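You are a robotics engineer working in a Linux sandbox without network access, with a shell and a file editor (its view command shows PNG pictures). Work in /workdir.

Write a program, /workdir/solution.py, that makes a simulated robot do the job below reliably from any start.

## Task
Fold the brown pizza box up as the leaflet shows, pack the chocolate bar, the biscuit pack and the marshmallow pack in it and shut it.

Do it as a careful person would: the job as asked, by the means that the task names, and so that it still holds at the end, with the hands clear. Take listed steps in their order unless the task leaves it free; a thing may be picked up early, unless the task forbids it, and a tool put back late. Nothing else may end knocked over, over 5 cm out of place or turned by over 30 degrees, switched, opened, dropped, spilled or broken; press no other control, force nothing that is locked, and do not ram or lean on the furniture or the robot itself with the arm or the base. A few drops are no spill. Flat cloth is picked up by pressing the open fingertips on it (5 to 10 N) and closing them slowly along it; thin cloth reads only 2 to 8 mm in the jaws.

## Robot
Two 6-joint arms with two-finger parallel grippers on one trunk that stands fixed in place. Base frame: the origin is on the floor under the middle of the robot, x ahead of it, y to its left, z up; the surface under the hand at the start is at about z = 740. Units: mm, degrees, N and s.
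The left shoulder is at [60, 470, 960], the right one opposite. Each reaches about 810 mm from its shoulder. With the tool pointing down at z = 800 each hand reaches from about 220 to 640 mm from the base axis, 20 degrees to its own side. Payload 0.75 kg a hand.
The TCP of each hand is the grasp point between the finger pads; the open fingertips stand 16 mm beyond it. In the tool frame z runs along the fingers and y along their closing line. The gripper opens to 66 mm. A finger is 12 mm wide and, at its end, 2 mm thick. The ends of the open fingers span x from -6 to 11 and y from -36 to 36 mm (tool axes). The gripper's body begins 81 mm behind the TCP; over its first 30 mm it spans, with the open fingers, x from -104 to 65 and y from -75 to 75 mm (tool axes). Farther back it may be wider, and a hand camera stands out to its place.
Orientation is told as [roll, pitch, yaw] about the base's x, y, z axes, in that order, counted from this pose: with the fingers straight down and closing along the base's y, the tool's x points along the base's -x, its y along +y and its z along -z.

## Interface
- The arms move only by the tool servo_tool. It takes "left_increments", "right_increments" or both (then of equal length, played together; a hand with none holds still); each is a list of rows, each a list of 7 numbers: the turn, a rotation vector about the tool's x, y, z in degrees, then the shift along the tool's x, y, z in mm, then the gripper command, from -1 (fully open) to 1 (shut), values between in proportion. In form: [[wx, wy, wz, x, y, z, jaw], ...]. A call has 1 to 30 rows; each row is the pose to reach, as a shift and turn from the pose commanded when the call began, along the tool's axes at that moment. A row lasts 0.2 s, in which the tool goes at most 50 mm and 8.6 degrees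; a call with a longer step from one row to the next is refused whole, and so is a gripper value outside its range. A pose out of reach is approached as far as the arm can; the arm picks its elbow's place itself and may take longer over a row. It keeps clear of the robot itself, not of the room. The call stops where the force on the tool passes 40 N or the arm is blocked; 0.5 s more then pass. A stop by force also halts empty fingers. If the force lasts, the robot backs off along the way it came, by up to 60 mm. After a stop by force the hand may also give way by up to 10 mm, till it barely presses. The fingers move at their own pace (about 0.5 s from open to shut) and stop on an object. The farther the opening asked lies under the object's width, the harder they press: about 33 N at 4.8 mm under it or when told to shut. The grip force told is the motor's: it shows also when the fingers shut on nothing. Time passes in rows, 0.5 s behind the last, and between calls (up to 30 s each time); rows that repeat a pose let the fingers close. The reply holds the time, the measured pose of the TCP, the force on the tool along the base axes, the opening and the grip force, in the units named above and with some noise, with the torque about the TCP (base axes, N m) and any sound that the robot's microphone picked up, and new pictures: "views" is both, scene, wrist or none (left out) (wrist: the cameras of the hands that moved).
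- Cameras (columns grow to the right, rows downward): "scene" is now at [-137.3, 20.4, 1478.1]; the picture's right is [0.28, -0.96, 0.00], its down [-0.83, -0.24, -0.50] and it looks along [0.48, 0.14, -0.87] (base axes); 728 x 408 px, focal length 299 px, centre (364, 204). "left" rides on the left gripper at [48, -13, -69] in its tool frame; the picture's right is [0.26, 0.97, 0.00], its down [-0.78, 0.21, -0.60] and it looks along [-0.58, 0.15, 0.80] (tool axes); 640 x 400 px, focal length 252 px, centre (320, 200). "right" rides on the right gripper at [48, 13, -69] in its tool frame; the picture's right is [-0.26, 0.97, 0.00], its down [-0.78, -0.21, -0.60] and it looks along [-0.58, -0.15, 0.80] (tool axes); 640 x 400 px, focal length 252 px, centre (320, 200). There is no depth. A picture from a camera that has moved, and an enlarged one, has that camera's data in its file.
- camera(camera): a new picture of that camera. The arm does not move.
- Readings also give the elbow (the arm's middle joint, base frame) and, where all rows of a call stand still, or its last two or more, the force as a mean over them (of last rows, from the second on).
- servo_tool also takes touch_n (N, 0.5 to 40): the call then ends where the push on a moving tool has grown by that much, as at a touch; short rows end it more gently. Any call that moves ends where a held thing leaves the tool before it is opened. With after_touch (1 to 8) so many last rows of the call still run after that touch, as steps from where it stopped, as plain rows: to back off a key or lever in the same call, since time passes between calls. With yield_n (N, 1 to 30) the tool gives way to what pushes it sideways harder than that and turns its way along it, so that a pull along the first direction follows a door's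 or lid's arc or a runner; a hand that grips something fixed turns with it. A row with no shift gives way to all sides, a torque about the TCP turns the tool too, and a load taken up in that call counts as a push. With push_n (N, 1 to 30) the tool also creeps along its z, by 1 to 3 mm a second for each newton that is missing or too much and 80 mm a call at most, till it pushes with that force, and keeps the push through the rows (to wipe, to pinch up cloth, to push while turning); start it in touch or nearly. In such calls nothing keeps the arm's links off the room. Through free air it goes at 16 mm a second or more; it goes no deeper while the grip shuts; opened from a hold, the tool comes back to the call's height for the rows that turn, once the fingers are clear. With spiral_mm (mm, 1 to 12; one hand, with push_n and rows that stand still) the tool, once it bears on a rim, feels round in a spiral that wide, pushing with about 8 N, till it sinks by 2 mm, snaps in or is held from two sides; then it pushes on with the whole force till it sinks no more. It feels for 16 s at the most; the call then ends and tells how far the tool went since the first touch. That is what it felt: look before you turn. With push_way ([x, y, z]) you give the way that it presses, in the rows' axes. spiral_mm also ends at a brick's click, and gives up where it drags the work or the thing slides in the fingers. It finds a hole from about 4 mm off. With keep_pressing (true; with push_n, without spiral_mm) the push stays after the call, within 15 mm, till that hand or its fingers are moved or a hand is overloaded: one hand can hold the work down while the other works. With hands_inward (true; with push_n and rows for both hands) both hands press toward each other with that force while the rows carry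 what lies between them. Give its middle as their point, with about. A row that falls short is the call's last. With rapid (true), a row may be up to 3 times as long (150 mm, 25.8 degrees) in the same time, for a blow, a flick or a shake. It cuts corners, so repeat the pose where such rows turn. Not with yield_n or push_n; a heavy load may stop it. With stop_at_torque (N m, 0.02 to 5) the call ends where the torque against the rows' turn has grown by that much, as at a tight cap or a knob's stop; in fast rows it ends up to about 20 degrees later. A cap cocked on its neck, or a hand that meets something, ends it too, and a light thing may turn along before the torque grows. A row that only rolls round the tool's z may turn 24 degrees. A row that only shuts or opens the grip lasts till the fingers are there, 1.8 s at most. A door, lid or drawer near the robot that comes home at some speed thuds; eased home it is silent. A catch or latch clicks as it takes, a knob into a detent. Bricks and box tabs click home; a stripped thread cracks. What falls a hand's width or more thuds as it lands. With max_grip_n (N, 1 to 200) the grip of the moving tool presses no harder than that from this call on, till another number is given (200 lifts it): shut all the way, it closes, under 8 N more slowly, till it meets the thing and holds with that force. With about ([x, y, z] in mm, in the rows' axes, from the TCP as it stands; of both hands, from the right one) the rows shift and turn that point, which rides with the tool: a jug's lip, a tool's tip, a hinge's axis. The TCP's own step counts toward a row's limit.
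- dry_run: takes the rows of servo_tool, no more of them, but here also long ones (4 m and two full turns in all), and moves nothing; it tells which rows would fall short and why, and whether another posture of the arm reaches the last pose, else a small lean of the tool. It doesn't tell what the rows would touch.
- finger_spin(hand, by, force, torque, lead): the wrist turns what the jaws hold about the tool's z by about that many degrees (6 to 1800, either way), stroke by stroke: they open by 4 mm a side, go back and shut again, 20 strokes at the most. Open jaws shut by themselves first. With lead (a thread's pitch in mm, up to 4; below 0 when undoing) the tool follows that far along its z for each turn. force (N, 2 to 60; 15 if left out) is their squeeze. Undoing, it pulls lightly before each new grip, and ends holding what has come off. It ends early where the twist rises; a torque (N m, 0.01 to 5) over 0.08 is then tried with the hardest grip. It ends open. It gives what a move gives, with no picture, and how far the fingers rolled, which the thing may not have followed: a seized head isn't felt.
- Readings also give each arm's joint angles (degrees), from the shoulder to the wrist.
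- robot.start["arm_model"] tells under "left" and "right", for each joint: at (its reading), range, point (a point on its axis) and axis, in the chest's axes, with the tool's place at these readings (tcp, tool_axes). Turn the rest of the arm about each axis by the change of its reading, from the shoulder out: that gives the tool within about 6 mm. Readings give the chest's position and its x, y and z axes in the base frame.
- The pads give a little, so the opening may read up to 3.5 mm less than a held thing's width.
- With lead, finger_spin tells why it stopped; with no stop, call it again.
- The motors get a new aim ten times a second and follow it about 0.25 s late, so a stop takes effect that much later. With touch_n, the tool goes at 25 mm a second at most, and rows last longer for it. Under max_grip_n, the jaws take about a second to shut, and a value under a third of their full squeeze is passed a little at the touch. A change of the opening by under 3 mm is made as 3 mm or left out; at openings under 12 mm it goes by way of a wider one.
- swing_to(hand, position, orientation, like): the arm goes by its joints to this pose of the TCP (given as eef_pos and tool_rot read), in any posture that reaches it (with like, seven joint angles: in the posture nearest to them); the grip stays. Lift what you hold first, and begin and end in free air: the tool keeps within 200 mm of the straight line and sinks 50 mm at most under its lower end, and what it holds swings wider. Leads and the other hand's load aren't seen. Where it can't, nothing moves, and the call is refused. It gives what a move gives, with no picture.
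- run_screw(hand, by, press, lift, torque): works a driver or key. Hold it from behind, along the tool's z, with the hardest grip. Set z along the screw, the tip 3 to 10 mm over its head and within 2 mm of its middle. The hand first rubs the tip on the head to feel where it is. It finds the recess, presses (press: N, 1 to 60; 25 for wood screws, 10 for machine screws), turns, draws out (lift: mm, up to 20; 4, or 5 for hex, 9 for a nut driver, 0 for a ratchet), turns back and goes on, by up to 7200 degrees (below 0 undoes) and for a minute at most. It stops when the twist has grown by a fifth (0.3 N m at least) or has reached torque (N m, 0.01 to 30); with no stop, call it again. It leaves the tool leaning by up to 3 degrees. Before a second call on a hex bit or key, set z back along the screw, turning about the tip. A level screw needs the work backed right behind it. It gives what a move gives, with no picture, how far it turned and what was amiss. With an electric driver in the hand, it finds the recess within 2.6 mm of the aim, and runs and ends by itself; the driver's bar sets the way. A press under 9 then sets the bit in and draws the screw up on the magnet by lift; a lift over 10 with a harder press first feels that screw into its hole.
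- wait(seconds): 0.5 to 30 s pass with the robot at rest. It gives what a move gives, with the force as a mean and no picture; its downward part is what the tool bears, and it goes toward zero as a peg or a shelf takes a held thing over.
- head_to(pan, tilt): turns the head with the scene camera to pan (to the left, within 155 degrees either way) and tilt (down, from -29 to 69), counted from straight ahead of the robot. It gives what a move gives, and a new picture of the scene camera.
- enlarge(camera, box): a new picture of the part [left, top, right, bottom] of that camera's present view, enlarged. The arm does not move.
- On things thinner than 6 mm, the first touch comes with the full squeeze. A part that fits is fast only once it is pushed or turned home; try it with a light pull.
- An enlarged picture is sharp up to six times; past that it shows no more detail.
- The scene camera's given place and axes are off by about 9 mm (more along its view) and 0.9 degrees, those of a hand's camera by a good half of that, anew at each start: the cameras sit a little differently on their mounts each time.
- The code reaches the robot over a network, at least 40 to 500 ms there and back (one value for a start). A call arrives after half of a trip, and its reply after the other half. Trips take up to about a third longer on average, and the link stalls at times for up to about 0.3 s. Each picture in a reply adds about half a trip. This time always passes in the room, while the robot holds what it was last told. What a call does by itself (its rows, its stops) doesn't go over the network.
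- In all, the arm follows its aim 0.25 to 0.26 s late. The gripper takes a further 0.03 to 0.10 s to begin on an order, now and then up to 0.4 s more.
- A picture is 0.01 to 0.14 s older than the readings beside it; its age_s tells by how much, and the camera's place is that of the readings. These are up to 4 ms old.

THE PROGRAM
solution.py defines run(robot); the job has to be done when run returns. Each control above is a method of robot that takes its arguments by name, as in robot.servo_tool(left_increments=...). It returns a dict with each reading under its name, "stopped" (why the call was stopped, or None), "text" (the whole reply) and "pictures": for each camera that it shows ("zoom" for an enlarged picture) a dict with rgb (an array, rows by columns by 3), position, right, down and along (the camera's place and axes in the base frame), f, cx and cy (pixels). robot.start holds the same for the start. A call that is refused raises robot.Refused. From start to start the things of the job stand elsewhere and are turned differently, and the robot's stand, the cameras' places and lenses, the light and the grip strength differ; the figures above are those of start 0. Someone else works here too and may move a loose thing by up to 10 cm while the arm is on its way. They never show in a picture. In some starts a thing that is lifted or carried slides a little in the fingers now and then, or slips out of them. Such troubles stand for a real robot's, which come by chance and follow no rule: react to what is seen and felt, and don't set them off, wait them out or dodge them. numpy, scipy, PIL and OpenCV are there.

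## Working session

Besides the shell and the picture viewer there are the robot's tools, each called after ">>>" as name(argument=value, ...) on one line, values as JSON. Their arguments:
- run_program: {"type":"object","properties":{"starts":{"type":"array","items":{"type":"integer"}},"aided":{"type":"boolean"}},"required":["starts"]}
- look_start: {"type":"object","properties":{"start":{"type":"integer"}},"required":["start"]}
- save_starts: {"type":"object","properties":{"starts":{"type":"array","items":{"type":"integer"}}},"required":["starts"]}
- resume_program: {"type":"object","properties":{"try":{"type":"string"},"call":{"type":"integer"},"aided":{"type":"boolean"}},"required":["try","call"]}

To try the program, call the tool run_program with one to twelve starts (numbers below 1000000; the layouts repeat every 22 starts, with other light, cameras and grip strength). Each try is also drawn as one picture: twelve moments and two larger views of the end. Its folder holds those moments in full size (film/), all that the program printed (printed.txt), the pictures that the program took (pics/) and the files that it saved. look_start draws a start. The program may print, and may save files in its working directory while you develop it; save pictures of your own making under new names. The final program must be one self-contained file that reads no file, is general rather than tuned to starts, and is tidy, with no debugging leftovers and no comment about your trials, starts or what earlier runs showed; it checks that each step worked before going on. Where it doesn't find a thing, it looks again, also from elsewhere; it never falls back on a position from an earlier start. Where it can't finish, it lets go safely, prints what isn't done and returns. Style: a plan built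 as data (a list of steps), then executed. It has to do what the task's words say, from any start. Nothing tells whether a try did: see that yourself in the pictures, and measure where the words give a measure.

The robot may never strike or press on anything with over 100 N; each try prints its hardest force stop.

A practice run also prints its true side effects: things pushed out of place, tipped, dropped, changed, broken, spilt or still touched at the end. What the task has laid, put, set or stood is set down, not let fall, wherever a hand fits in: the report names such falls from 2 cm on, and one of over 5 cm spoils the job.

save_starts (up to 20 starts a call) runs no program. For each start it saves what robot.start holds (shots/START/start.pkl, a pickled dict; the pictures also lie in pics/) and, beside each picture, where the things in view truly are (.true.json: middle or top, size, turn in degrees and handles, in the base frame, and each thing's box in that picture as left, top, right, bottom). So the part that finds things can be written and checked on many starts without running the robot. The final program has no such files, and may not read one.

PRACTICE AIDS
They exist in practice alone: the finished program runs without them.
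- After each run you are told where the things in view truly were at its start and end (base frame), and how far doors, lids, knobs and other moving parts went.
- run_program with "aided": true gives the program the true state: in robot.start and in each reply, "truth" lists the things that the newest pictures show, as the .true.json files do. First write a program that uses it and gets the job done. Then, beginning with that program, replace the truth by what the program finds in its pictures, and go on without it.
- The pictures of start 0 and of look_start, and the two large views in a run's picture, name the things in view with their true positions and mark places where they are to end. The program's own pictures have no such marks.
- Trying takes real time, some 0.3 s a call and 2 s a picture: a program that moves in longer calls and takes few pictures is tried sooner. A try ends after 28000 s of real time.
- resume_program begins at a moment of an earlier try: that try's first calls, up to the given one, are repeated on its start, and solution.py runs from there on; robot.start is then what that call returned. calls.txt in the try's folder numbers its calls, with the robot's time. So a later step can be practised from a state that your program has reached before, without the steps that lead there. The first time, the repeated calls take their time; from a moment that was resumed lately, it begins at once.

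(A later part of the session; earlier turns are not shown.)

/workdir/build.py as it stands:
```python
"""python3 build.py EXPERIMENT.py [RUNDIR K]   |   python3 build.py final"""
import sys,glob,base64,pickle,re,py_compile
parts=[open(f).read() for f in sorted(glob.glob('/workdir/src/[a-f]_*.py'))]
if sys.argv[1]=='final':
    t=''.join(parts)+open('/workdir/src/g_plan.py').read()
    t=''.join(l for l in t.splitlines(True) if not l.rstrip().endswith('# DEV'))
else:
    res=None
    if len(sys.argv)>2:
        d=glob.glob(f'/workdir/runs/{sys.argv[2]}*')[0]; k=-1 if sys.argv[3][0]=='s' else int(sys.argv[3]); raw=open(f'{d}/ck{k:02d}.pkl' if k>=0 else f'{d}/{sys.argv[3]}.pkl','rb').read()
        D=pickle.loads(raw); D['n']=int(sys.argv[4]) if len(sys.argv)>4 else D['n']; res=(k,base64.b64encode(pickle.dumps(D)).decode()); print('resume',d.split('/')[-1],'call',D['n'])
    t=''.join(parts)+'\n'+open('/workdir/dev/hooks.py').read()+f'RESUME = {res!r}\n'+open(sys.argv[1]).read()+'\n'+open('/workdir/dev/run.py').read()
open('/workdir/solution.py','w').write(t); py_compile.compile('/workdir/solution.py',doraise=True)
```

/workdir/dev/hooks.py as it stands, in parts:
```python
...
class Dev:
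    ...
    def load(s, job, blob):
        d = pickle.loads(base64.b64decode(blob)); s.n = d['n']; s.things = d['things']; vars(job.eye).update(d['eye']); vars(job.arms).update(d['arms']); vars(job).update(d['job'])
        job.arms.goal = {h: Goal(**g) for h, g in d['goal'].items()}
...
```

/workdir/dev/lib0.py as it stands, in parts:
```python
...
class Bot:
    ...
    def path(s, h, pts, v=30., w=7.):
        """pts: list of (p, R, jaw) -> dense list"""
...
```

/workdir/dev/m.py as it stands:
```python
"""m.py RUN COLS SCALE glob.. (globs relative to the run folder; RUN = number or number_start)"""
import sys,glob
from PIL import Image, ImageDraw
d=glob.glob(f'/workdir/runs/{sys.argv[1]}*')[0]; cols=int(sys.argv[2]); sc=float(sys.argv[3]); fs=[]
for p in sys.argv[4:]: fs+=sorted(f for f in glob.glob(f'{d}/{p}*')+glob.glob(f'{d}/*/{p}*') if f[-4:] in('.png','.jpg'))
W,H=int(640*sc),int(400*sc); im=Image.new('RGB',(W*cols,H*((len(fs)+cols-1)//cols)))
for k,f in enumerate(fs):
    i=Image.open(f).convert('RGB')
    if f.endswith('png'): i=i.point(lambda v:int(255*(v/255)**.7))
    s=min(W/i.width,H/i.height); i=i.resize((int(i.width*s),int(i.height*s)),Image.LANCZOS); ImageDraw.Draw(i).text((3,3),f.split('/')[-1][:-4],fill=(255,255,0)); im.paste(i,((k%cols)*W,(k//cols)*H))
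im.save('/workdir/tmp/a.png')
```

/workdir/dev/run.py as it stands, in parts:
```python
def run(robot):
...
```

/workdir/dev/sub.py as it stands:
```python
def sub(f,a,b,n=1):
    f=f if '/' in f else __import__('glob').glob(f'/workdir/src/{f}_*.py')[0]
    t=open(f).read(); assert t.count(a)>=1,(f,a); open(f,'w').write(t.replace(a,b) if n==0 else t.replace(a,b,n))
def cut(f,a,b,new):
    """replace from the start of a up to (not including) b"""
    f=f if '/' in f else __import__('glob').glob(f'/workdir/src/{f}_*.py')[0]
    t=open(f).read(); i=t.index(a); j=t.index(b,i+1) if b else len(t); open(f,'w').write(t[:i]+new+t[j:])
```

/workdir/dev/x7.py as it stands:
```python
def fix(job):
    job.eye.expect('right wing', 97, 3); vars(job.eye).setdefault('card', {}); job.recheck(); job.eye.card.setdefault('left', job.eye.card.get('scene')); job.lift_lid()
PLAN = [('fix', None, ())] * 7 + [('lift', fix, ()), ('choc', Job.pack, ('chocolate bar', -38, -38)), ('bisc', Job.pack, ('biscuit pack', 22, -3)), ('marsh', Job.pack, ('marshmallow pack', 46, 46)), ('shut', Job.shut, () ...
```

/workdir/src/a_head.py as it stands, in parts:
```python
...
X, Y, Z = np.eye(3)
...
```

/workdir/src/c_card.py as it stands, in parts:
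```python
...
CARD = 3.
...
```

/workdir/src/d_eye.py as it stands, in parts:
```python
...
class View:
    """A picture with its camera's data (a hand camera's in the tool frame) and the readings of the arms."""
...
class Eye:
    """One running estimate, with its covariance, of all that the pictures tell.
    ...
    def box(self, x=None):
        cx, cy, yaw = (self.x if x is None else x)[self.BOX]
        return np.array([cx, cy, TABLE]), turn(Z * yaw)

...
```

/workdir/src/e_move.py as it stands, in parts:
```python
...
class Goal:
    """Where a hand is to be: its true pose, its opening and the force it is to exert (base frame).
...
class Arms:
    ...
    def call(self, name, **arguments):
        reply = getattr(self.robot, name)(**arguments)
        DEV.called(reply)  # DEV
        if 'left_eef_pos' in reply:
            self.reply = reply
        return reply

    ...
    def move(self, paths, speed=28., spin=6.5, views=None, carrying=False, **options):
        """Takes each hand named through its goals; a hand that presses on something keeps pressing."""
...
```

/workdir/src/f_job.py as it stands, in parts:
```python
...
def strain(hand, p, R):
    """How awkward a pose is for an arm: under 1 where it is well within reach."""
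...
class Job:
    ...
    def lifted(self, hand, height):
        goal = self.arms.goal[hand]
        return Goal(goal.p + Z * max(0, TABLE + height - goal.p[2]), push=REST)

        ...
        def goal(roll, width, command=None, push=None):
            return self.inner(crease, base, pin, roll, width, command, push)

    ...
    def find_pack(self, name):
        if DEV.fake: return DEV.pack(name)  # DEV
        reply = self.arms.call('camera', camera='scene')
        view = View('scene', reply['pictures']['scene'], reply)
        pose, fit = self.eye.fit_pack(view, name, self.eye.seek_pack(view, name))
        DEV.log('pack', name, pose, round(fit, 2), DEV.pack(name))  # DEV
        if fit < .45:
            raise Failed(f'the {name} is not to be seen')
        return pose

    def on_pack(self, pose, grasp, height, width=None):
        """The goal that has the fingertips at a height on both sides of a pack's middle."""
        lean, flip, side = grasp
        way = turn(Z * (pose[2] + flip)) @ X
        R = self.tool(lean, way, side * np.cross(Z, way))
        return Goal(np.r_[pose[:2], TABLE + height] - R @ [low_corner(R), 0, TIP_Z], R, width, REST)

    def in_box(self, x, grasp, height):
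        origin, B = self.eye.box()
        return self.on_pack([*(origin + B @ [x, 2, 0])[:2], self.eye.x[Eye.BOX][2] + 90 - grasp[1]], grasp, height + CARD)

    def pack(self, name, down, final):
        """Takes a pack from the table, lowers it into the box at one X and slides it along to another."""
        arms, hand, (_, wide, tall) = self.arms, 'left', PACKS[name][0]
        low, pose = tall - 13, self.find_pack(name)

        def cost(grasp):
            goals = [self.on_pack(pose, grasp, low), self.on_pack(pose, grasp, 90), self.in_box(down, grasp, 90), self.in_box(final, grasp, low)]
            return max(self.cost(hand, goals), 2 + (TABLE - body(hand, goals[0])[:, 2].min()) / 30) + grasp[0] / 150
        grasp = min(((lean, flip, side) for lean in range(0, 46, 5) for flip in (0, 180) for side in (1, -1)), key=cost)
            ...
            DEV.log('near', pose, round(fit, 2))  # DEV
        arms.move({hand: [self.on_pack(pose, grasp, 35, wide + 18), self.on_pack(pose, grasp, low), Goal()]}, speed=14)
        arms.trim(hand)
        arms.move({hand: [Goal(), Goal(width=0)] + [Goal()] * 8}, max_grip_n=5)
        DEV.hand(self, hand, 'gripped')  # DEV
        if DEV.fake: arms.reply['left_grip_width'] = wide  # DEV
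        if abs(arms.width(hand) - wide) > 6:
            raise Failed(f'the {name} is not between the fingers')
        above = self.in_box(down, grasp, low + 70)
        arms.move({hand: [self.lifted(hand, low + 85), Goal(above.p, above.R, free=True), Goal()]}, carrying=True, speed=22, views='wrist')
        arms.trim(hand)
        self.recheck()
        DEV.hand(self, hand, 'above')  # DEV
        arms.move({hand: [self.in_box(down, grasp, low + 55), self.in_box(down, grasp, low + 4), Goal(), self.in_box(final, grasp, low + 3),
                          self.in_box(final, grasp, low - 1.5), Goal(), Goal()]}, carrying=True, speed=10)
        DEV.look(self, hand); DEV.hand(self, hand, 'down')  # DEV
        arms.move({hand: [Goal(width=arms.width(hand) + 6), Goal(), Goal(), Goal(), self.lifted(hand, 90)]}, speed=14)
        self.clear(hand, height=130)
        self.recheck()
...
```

```bash
cd /workdir && python3 - <<'E'
import sys; sys.path.insert(0,'dev')
from sub import *
sub('f',"""        reply = self.arms.call('camera', camera='scene')
        view = View('scene', reply['pictures']['scene'], reply)
""","""        view = View('scene', self.arms.call('camera', camera='scene')['pictures']['scene'], self.arms.reply)
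""")
E
python3 build.py dev/x7.py 061 7 && V=1 python3 dev/fake2.py 14
```

```text
resume 061_start14 call 394
start 14 calls 55 pics 25 s 103  
```

>>> resume_program(try="061_start14", call=394, aided=true)

```text
start 14: the program ran to its end; ended at 1065 s after 42 calls; force stops 1, the hardest at 46 N; side effects: treat box left dust is still touched; picture: runs/062_start14/film.png
truly, at the start (base frame, mm): brown pizza box middle [388.0, -53.0, 741.0], turned -176.0 degrees; chocolate bar middle [351.0, 333.0, 748.0], turned -100.0 degrees; brown pizza box inside top [388.0, -54.0, 743.0], turned -176.0 degrees; biscuit pack middle [461.0, 275.0, 751.0], turned -115.0 degrees; marshmallow pack middle [577.0, 292.0, 751.0], turned 71.0 degrees; brown pizza box right side middle [271.0, -61.0, 741.0], turned to 0.0 degrees (shut 90.0, open 0.0); brown pizza box right back ear middle [280.0, -183.0, 741.0], turned to 0.0 degrees (shut 90.0, open 0.0); brown pizza box right front ear middle [262.0, 61.0, 741.0], turned to -0.0 degrees (shut 90.0, open 0.0); brown pizza box front wall middle [379.0, 69.0, 741.0], turned to -0.0 degrees (shut 90.0, open 0.0); brown pizza box back wall middle [397.0, -174.0, 741.0], turned to -0.0 degrees (shut 90.0, open 0.0); brown pizza box wall top middle [376.0, 98.0, 741.0], turned to -0.0 degrees (shut 90.0, open 0.0); brown pizza box inner wall middle [374.0, 127.0, 741.0], turned to 0.0 degrees (shut 90.0, open 0.0); brown pizza box left side middle [505.0, -44.0, 741.0], turned to 0.0 degrees (shut 90.0, open 0.0); brown pizza box right lid wing middle [299.0, -303.0, 741.0], turned to 0.0 degrees (shut 90.0, open 0.0); brown pizza box left back ear middle [514.0, -165.0, 741.0], turned to 0.0 degrees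 (shut 90.0, open 0.0); brown pizza box left front ear middle [495.0, 78.0, 741.0], turned to -0.0 degrees (shut 90.0, open 0.0)
truly, at the end (base frame, mm): brown pizza box middle [439.0, -249.0, 775.0], turned 166.0 degrees; chocolate bar middle [447.0, -56.0, 748.0], turned 88.0 degrees; brown pizza box inside top [438.0, -251.0, 776.0], turned 166.0 degrees; biscuit pack middle [405.0, -52.0, 751.0], turned 88.0 degrees; marshmallow pack middle [361.0, -44.0, 761.0], turned -91.0 degrees; brown pizza box back wall middle [410.0, -361.0, 742.0], turned to 21.1 degrees (shut 90.0, open 0.0); brown pizza box lid middle [380.0, -474.0, 742.0], turned to -0.9 degrees (shut 90.0, open 0.0); brown pizza box left back ear middle [475.0, -359.0, 766.0], turned to 86.8 degrees (shut 90.0, open 0.0); brown pizza box left lid wing middle [465.0, -500.0, 762.0], turned to 85.7 degrees (shut 90.0, open 0.0); brown pizza box right back ear middle [353.0, -329.0, 766.0], turned to 83.8 degrees (shut 90.0, open 0.0); brown pizza box right lid wing middle [298.0, -457.0, 762.0], turned to 96.5 degrees (shut 90.0, open 0.0); brown pizza box lid flap middle [358.0, -560.0, 762.0], turned to 97.3 degrees (shut 90.0, open 0.0); brown pizza box left side middle [525.0, -280.0, 799.0], turned to 90.2 degrees (shut 90.0, open 0.0); brown pizza box right side middle [348.0, -234.0, 799.0], turned to 89.4 degrees (shut 90.0, open 0.0); brown pizza box right front ear middle [398.0, -157.0, 832.0], turned to 89.6 degrees (shut 90.0, open 0.0); brown pizza box inner wall middle [457.0, -176.0, 831.0], turned to 88.7 degrees (shut 90.0, open 0.0)
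truly, parts that move: brown pizza box right side turns from 90 (shut) to 0 (open) degrees: 0 at the start, 0 to 89.7 on the way, 89.4 at the end; brown pizza box right back ear turns from 90 (shut) to 0 (open) degrees: 0 at the start, 0 to 89.2 on the way, 83.8 at the end; brown pizza box right front ear turns from 90 (shut) to 0 (open) degrees: -0 at the start, -0 to 89.6 on the way, 89.6 at the end; brown pizza box front wall turns from 90 (shut) to 0 (open) degrees: -0 at the start, -0 to 89.4 on the way, 89.4 at the end; brown pizza box back wall turns from 90 (shut) to 0 (open) degrees: -0 at the start, -0 to 84.8 on the way, 21.1 at the end; brown pizza box wall top turns from 90 (shut) to 0 (open) degrees: -0 at the start, -0 to 90.6 on the way, 90.5 at the end; brown pizza box inner wall turns from 90 (shut) to 0 (open) degrees: 0 at the start, 0 to 88.7 on the way, 88.7 at the end; brown pizza box left side turns from 90 (shut) to 0 (open) degrees: 0 at the start, 0 to 90.2 on the way, 90.2 at the end
EXC <run_path>.Stopped: a move was stopped: stopped in row 3 (right hand): the force
```

```bash
cd /workdir && ./L 062 190 | sed 's/inner 88~0.89 //; s/rbe 84~0.84 //; s/lbe 87~0.87 //'
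```

```text
395 == 8 choc
396 pack chocolate bar [355.2 328.7 79.4] 0.7 [351. 333. -100.]
396 grasp (35, 0, -1) 1.0
397 near [353.6 328.5 80.1] 0.77
399 gripped l [78 -380 3] [39 -374 3] F [2 -3 1] w 39.8 g 6.1
402 above l [-58 0 81] [-18 0 81] F [5 -6 0] w 39.8 g 6.7
404 down l [-60 5 7] [-20 5 7] F [3 -3 1] w 39.8 g 6.5
407 packed [439. -55. 88.] [439.0, -55.0, 748.0] 0
407 ck8 box [397.9 -49.6 177.9] 0.01 [448.0, -232.0, 741.0] 161.0 0 back 23~5/26 lid -4~5/-2 flap 99~0/97 rw 96~1/96 lw 100~0/99
407 == 9 bisc
408 pack biscuit pack [465.8 269.3 65.2] 0.94 [461. 275. -115.]
408 grasp (35, 0, -1) 0.77
409 near [464.2 270.6 64.9] 1.0
411 gripped l [-36 -329 8] [-74 -313 8] F [3 -2 2] w 41.1 g 5.2
414 above l [3 1 83] [44 1 82] F [4 -5 0] w 41.1 g 4.8
416 down l [-23 4 16] [18 4 15] F [6 -7 3] w 41.1 g 4.5
419 packed [401. -51. 88.] [401.0, -51.0, 751.0] 0
419 ck9 box [402.6 -43. 179.1] 0.08 [450.0, -236.0, 741.0] 161.0 0 back 19~7/26 lid -12~7/-2 flap 99~0/97 rw 96~1/96 lw 100~0/99
419 == 10 marsh
420 pack marshmallow pack [581.6 287.6 69.9] 0.81 [577. 292. 71.]
420 grasp (15, 0, 1) 0.74
421 near [578.7 288.3 70.6] 0.88
423 gripped l [-189 -327 7] [-148 -341 7] F [0 0 4] w 43.4 g 4.0
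426 above l [70 -2 82] [27 -2 82] F [4 -6 0] w 43.4 g 4.8
428 down l [65 4 21] [20 4 21] F [5 -9 12] w 44.9 g 6.2
431 packed [361. -44. -91.] [361.0, -44.0, 761.0] 32
431 ck10 box [408.6 -45.6 179.4] 0.11 [451.0, -238.0, 741.0] 161.0 0 back 18~8/26 lid -16~8/-2 flap 99~0/97 rw 96~1/96 lw 100~0/99
431 == 11 shut
434 style (50, 1) (np.float64(17.578903499219383), np.float64(-16.555736637593377))
436 STOP stopped in row 3 (right hand): the force on the tool passed its limit at 46 N (the readings are from after the stop); th
436 line 1338, in run line 1258, in shut line 613, in move <run_path>.Stopped: a move was stopped: stopped in row 3 (right hand): the force on the tool passed its limit at 46 N (the readings
436 exc l [-32 -114 5] [33 -114 5] F [0 0 0] w 65.9 g 0.1
436 exc r [-53 371 15] [12 374 7] F [1 -1 1] w 66.0 g 0.0
```

```bash
cd /workdir && ls runs/062*/pics/*.png | head -12 | xargs -n1 basename | tr '\n' ' '; python3 - <<'E'
import glob,subprocess
fs=sorted(glob.glob('/workdir/runs/062*/pics/*.png'))[:9]
subprocess.run(['python3','dev/m.py','062','3','0.8']+[f.split('/')[-1][:-4] for f in fs])
E
sed -n '/^ *39[5-9]\|^ *40[0-7]/p' runs/062*/calls.txt | cut -c1-150
```

```text
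460_zoom.png 461_scene.png 462_scene.png 463_left.png 467_left.png 468_zoom.png 470_left.png 473_zoom.png 474_scene.png 475_left.png 479_left.png 480_zoom.png 395 950.5 s camera
396 950.8 s camera
397 955.7 s servo_tool
398 957.7 s servo_tool
399 961.6 s servo_tool
400 968.3 s servo_tool
401 970.4 s servo_tool
402 970.6 s enlarge
403 974.1 s servo_tool
404 974.3 s camera
405 977.0 s servo_tool
406 982.1 s servo_tool
407 982.3 s enlarge
```

View /workdir/tmp/a.png

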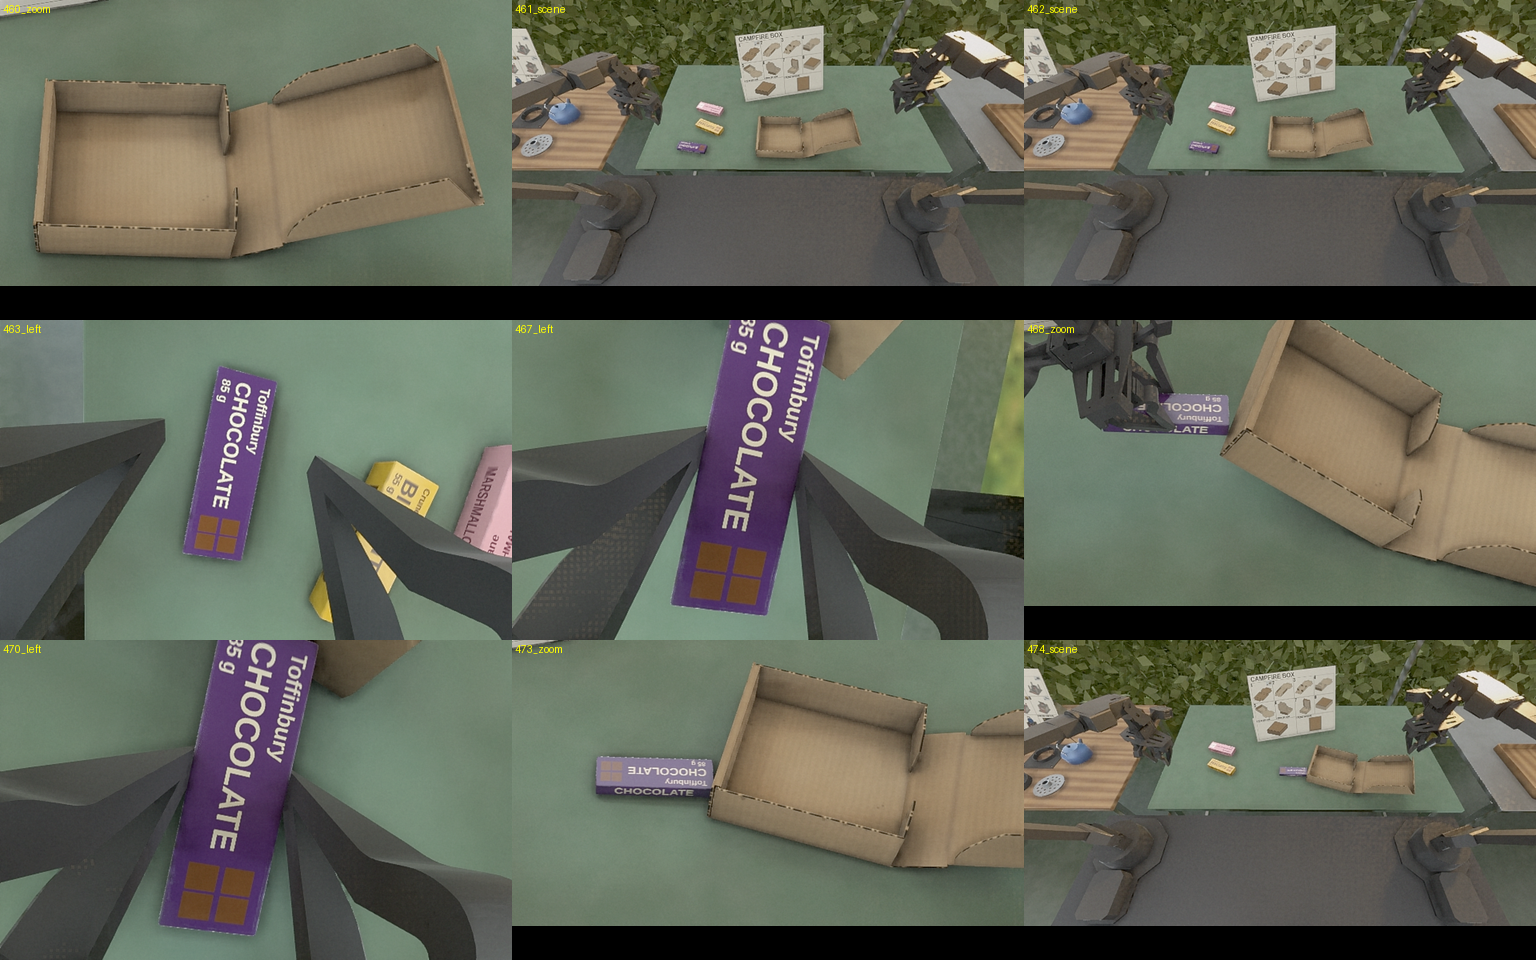

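```bash
cd /workdir && python3 - <<'E'
import sys; sys.path.insert(0,'dev')
from sub import *
cut('f',"    def in_box(self","    def pack(self",'''    def slot(self, x, grasp):
        """The pose of a pack that lies in the box at this X."""
        origin, B = self.eye.box()
        return np.r_[(origin + B @ [x, 2, 0])[:2], self.eye.x[Eye.BOX][2] + 90 - grasp[1]]

    def in_box(self, x, grasp, height):
        return self.on_pack(self.slot(x, grasp), grasp, height + CARD)

    def carry(self, start, end, grasp, height=105):
        """Goals that take a pack level from above one pose to above another, turning the way that is easier."""
        ends = [np.r_[end[:2], start[2] + (end[2] - start[2]) % 360 - back] for back in (0, 360)]
        return min(([self.on_pack(pose, grasp, height) for pose in np.linspace(start, end, 10)] for end in ends),
                   key=lambda goals: max(strain('left', goal.p, goal.R) for goal in goals))

''')
sub('f',"""            goals = [self.on_pack(pose, grasp, low), self.on_pack(pose, grasp, 90), self.in_box(down, grasp, 90), self.in_box(final, grasp, low)]
""","""            goals = [self.on_pack(pose, grasp, low), *self.carry(pose, self.slot(down, grasp), grasp), self.in_box(final, grasp, low)]
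""")
sub('f',"""        above = self.in_box(down, grasp, low + 70)
        arms.move({hand: [self.lifted(hand, low + 85), Goal(above.p, above.R, free=True), Goal()]}, carrying=True, speed=22, views='wrist')
""","""        arms.move({hand: self.carry(pose, self.slot(down, grasp), grasp) + [Goal()]}, carrying=True, speed=22, views='wrist')
""")
E
python3 build.py dev/x7.py 061 7 && V=1 python3 dev/fake2.py 14;  grep -E "grasp|line" tmp/log.txt | cut -c1-200
```

```text
resume 061_start14 call 394
start 14 calls 56 pics 25 s 107  
395 grasp (35, 0, -1) 1.0
406 grasp (35, 0, -1) 0.79
416 grasp (20, 0, 1) 0.73
```

>>> resume_program(try="061_start14", call=394, aided=true)

```text
start 14: the program ran to its end; ended at 1097 s after 58 calls; force stops 0; side effects: none; picture: runs/063_start14/film.png
truly, at the start (base frame, mm): brown pizza box middle [388.0, -53.0, 741.0], turned -176.0 degrees; chocolate bar middle [351.0, 333.0, 748.0], turned -100.0 degrees; brown pizza box inside top [388.0, -54.0, 743.0], turned -176.0 degrees; biscuit pack middle [461.0, 275.0, 751.0], turned -115.0 degrees; marshmallow pack middle [577.0, 292.0, 751.0], turned 71.0 degrees; brown pizza box right side middle [271.0, -61.0, 741.0], turned to 0.0 degrees (shut 90.0, open 0.0); brown pizza box right back ear middle [280.0, -183.0, 741.0], turned to 0.0 degrees (shut 90.0, open 0.0); brown pizza box right front ear middle [262.0, 61.0, 741.0], turned to -0.0 degrees (shut 90.0, open 0.0); brown pizza box front wall middle [379.0, 69.0, 741.0], turned to -0.0 degrees (shut 90.0, open 0.0); brown pizza box back wall middle [397.0, -174.0, 741.0], turned to -0.0 degrees (shut 90.0, open 0.0); brown pizza box wall top middle [376.0, 98.0, 741.0], turned to -0.0 degrees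 (shut 90.0, open 0.0); brown pizza box inner wall middle [374.0, 127.0, 741.0], turned to 0.0 degrees (shut 90.0, open 0.0); brown pizza box left side middle [505.0, -44.0, 741.0], turned to 0.0 degrees (shut 90.0, open 0.0); brown pizza box right lid wing middle [299.0, -303.0, 741.0], turned to 0.0 degrees (shut 90.0, open 0.0); brown pizza box left back ear middle [514.0, -165.0, 741.0], turned to 0.0 degrees (shut 90.0, open 0.0); brown pizza box left front ear middle [495.0, 78.0, 741.0], turned to -0.0 degrees (shut 90.0, open 0.0)
truly, at the end (base frame, mm): brown pizza box middle [401.0, -48.0, 741.0], turned 178.0 degrees; biscuit pack middle [408.0, -55.0, 754.0], turned -92.0 degrees; marshmallow pack middle [355.0, -48.0, 754.0], turned -92.0 degrees; brown pizza box right back ear middle [335.0, -139.0, 767.0], turned to 89.1 degrees (shut 90.0, open 0.0); brown pizza box lid middle [400.0, -80.0, 848.0], turned to 60.0 degrees (shut 90.0, open 0.0); brown pizza box back wall middle [397.0, -148.0, 767.0], turned to 81.9 degrees (shut 90.0, open 0.0); brown pizza box right lid wing middle [316.0, -61.0, 835.0], turned to 96.5 degrees (shut 90.0, open 0.0); brown pizza box wall top middle [405.0, 45.0, 793.0], turned to 90.5 degrees (shut 90.0, open 0.0); brown pizza box lid flap middle [403.0, 3.0, 887.0], turned to 97.1 degrees (shut 90.0, open 0.0); brown pizza box front wall middle [405.0, 49.0, 767.0], turned to 89.4 degrees (shut 90.0, open 0.0); brown pizza box inner wall middle [405.0, 41.0, 767.0], turned to 88.7 degrees (shut 90.0, open 0.0)
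truly, parts that move: brown pizza box right side turns from 90 (shut) to 0 (open) degrees: 0 at the start, 0 to 89.5 on the way, 89.5 at the end; brown pizza box right back ear turns from 90 (shut) to 0 (open) degrees: 0 at the start, 0 to 89.1 on the way, 89.1 at the end; brown pizza box right front ear turns from 90 (shut) to 0 (open) degrees: -0 at the start, -0 to -0 on the way, -0 at the end; brown pizza box front wall turns from 90 (shut) to 0 (open) degrees: -0 at the start, -0 to 89.4 on the way, 89.4 at the end; brown pizza box back wall turns from 90 (shut) to 0 (open) degrees: -0 at the start, -0 to 90.5 on the way, 81.9 at the end; brown pizza box wall top turns from 90 (shut) to 0 (open) degrees: -0 at the start, -0 to 90.6 on the way, 90.5 at the end; brown pizza box inner wall turns from 90 (shut) to 0 (open) degrees: 0 at the start, 0 to 88.7 on the way, 88.7 at the end; brown pizza box left side turns from 90 (shut) to 0 (open) degrees: 0 at the start, 0 to 90.2 on the way, 90 at the end
```

```bash
cd /workdir && ./L 063 190 | sed 's/inner 88~0.89 //; s/rbe 84~0.84 //; s/lbe 87~0.87 //'
```

```text
395 == 8 choc
396 pack chocolate bar [355.2 328.8 79.4] 0.7 [351. 333. -100.]
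396 grasp (35, 180, -1) 1.0
397 near [353.2 329.1 80.1] 0.77
399 gripped l [37 -376 4] [76 -381 3] F [-2 -1 1] w 39.8 g 6.1
401 above l [-56 0 106] [-16 0 105] F [7 -7 0] w 39.8 g 6.3
403 down l [-59 4 7] [-19 4 7] F [5 -6 1] w 39.8 g 6.2
406 packed [440. -52. -92.] [440.0, -52.0, 751.0] 0
406 ck8 box [400.9 -51.8 177.6] 0.81 [400.0, -47.0, 741.0] 178.0 0 back 26~1/28 lid -1~1/-2 flap 99~0/97 rw 96~1/96 lw 100~0/99
406 == 9 bisc
407 pack biscuit pack [465.4 270.7 64.5] 0.92 [461. 275. -115.]
407 grasp (35, 180, -1) 0.8
408 near [462.7 270.8 64.5] 1.0
410 gripped l [-70 -317 9] [-32 -333 9] F [1 -1 2] w 41.2 g 4.2
412 above l [3 1 105] [44 1 105] F [5 -5 0] w 41.1 g 4.0
414 down l [-23 6 16] [18 6 16] F [6 -5 4] w 41.1 g 3.9
417 packed [403. -54. -93.] [403.0, -54.0, 754.0] 0
417 ck9 box [404.3 -53.5 177.3] 0.83 [403.0, -48.0, 741.0] 178.0 0 back 25~1/27 lid -1~1/-2 flap 99~0/97 rw 96~1/96 lw 100~0/99
417 == 10 marsh
418 pack marshmallow pack [579.7 285.1 69.9] 0.81 [577. 292. 71.]
418 grasp (20, 0, 1) 0.78
419 near [579. 289.1 71. ] 0.88
421 gripped l [-178 -347 6] [-137 -359 6] F [-2 0 3] w 43.4 g 4.6
424 above l [69 0 101] [25 0 101] F [6 -7 0] w 43.4 g 4.8
426 down l [70 5 14] [27 5 14] F [3 -4 5] w 43.3 g 4.5
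429 packed [355. -48. -92.] [355.0, -48.0, 754.0] 0
429 ck10 box [402.6 -53.6 177.5] 0.83 [402.0, -49.0, 741.0] 178.0 0 back 25~1/27 lid -1~1/-2 flap 99~0/97 rw 96~1/96 lw 100~0/99
429 == 11 shut
432 style (50, 1) (np.float64(24.84973574812393), np.float64(-1.0422044424951733))
437 upright r [-34 98 196] [32 98 196] F [3 3 1] w 66.0 g 0.0 back 87.3 lid 6.9 flap 97.2 rw 96.5 lw 99.3
439 half r [-36 -12 134] [30 -13 133] F [3 4 0] w 66.0 g 0.1 back 90.5 lid 53.5 flap 97.2 rw 96.5 lw 99.2
441 rim r [-36 -30 92] [30 -30 91] F [4 4 1] w 66.0 g 0.1 back 90.5 lid 72.3 flap 97.2 rw 96.5 lw 99.2
443 in r [-36 -32 74] [30 -32 73] F [3 5 0] w 66.0 g 0.0 back 90.5 lid 80.2 flap 97.2 rw 96.5 lw 99.2
445 down r [-37 -38 50] [29 -38 49] F [2 4 1] w 65.9 g 0.0 back 90.4 lid 90.9 flap 97.2 rw 96.5 lw 99.2
446 pressed 10 r [-36 -38 49] [29 -38 48] F [-1 0 1] w 65.9 g 0.0 back 90.4 lid 91.3 flap 97.2 rw 96.5 lw 99.2
447 pressed 16 r [-37 -37 47] [29 -37 47] F [0 -1 8] w 65.8 g 0.1 back 90.3 lid 91.9 flap 97.2 rw 96.5 lw 99.2
449 off r [-36 -40 86] [30 -41 85] F [0 0 -2] w 66.0 g 0.0 back 86.4 lid 80.4 flap 97.1 rw 96.5 lw 99.2
452 ck11 box [402.6 -53.3 177.3] 0.63 [401.0, -48.0, 741.0] 178.0 0 back 83~0/82 lid 88~8/60 flap 99~0/97 rbe 84~0/89 rw 96~1/96 lbe 87~0/89 lw 100~0/99
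```

```bash
cd /workdir && python3 - <<'E'
import glob,subprocess
fs=sorted(glob.glob('/workdir/runs/063*/pics/*.png'))[-9:]
subprocess.run(['python3','dev/m.py','063','3','0.8']+[f.split('/')[-1][:-4] for f in fs])
E
python3 -c "
import pickle; D=pickle.load(open('/workdir/runs/063_start14/ck11.pkl','rb'))
for k in ('lid','flap','right wing','back','inner'): print(D['things'][k])"
```

```text
{'name': 'brown pizza box lid', 'centre': [400.0, -80.0, 848.0], 'moves': 'turns', 'axis': [-1.0, 0.04, 0.0], 'pivot': [397.0, -152.0, 792.0], 'now': 60.0, 'shut_open': [90.0, 0.0]}
{'name': 'brown pizza box lid flap', 'centre': [403.0, 3.0, 887.0], 'handles': [[404.0, 10.0, 875.0]], 'moves': 'turns', 'axis': [-1.0, 0.04, 0.0], 'pivot': [403.0, -8.0, 905.0], 'now': 97.1, 'shut_open': [90.0, 0.0]}
{'name': 'brown pizza box right lid wing', 'centre': [316.0, -61.0, 835.0], 'handles': [[319.0, -43.0, 830.0]], 'moves': 'turns', 'axis': [-0.03, -0.79, -0.62], 'pivot': [313.0, -76.0, 849.0], 'now': 96.5, 'shut_open': [90.0, 0.0]}
{'name': 'brown pizza box back wall', 'centre': [397.0, -148.0, 767.0], 'moves': 'turns', 'axis': [-1.0, 0.04, 0.0], 'pivot': [398.0, -145.0, 741.0], 'now': 81.9, 'shut_open': [90.0, 0.0]}
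{'name': 'brown pizza box inner wall', 'centre': [405.0, 41.0, 767.0], 'handles': [[405.0, 41.0, 750.0]], 'moves': 'turns', 'axis': [1.0, -0.04, 0.0], 'pivot': [405.0, 42.0, 793.0], 'now': 88.7, 'shut_open': [90.0, 0.0]}
```

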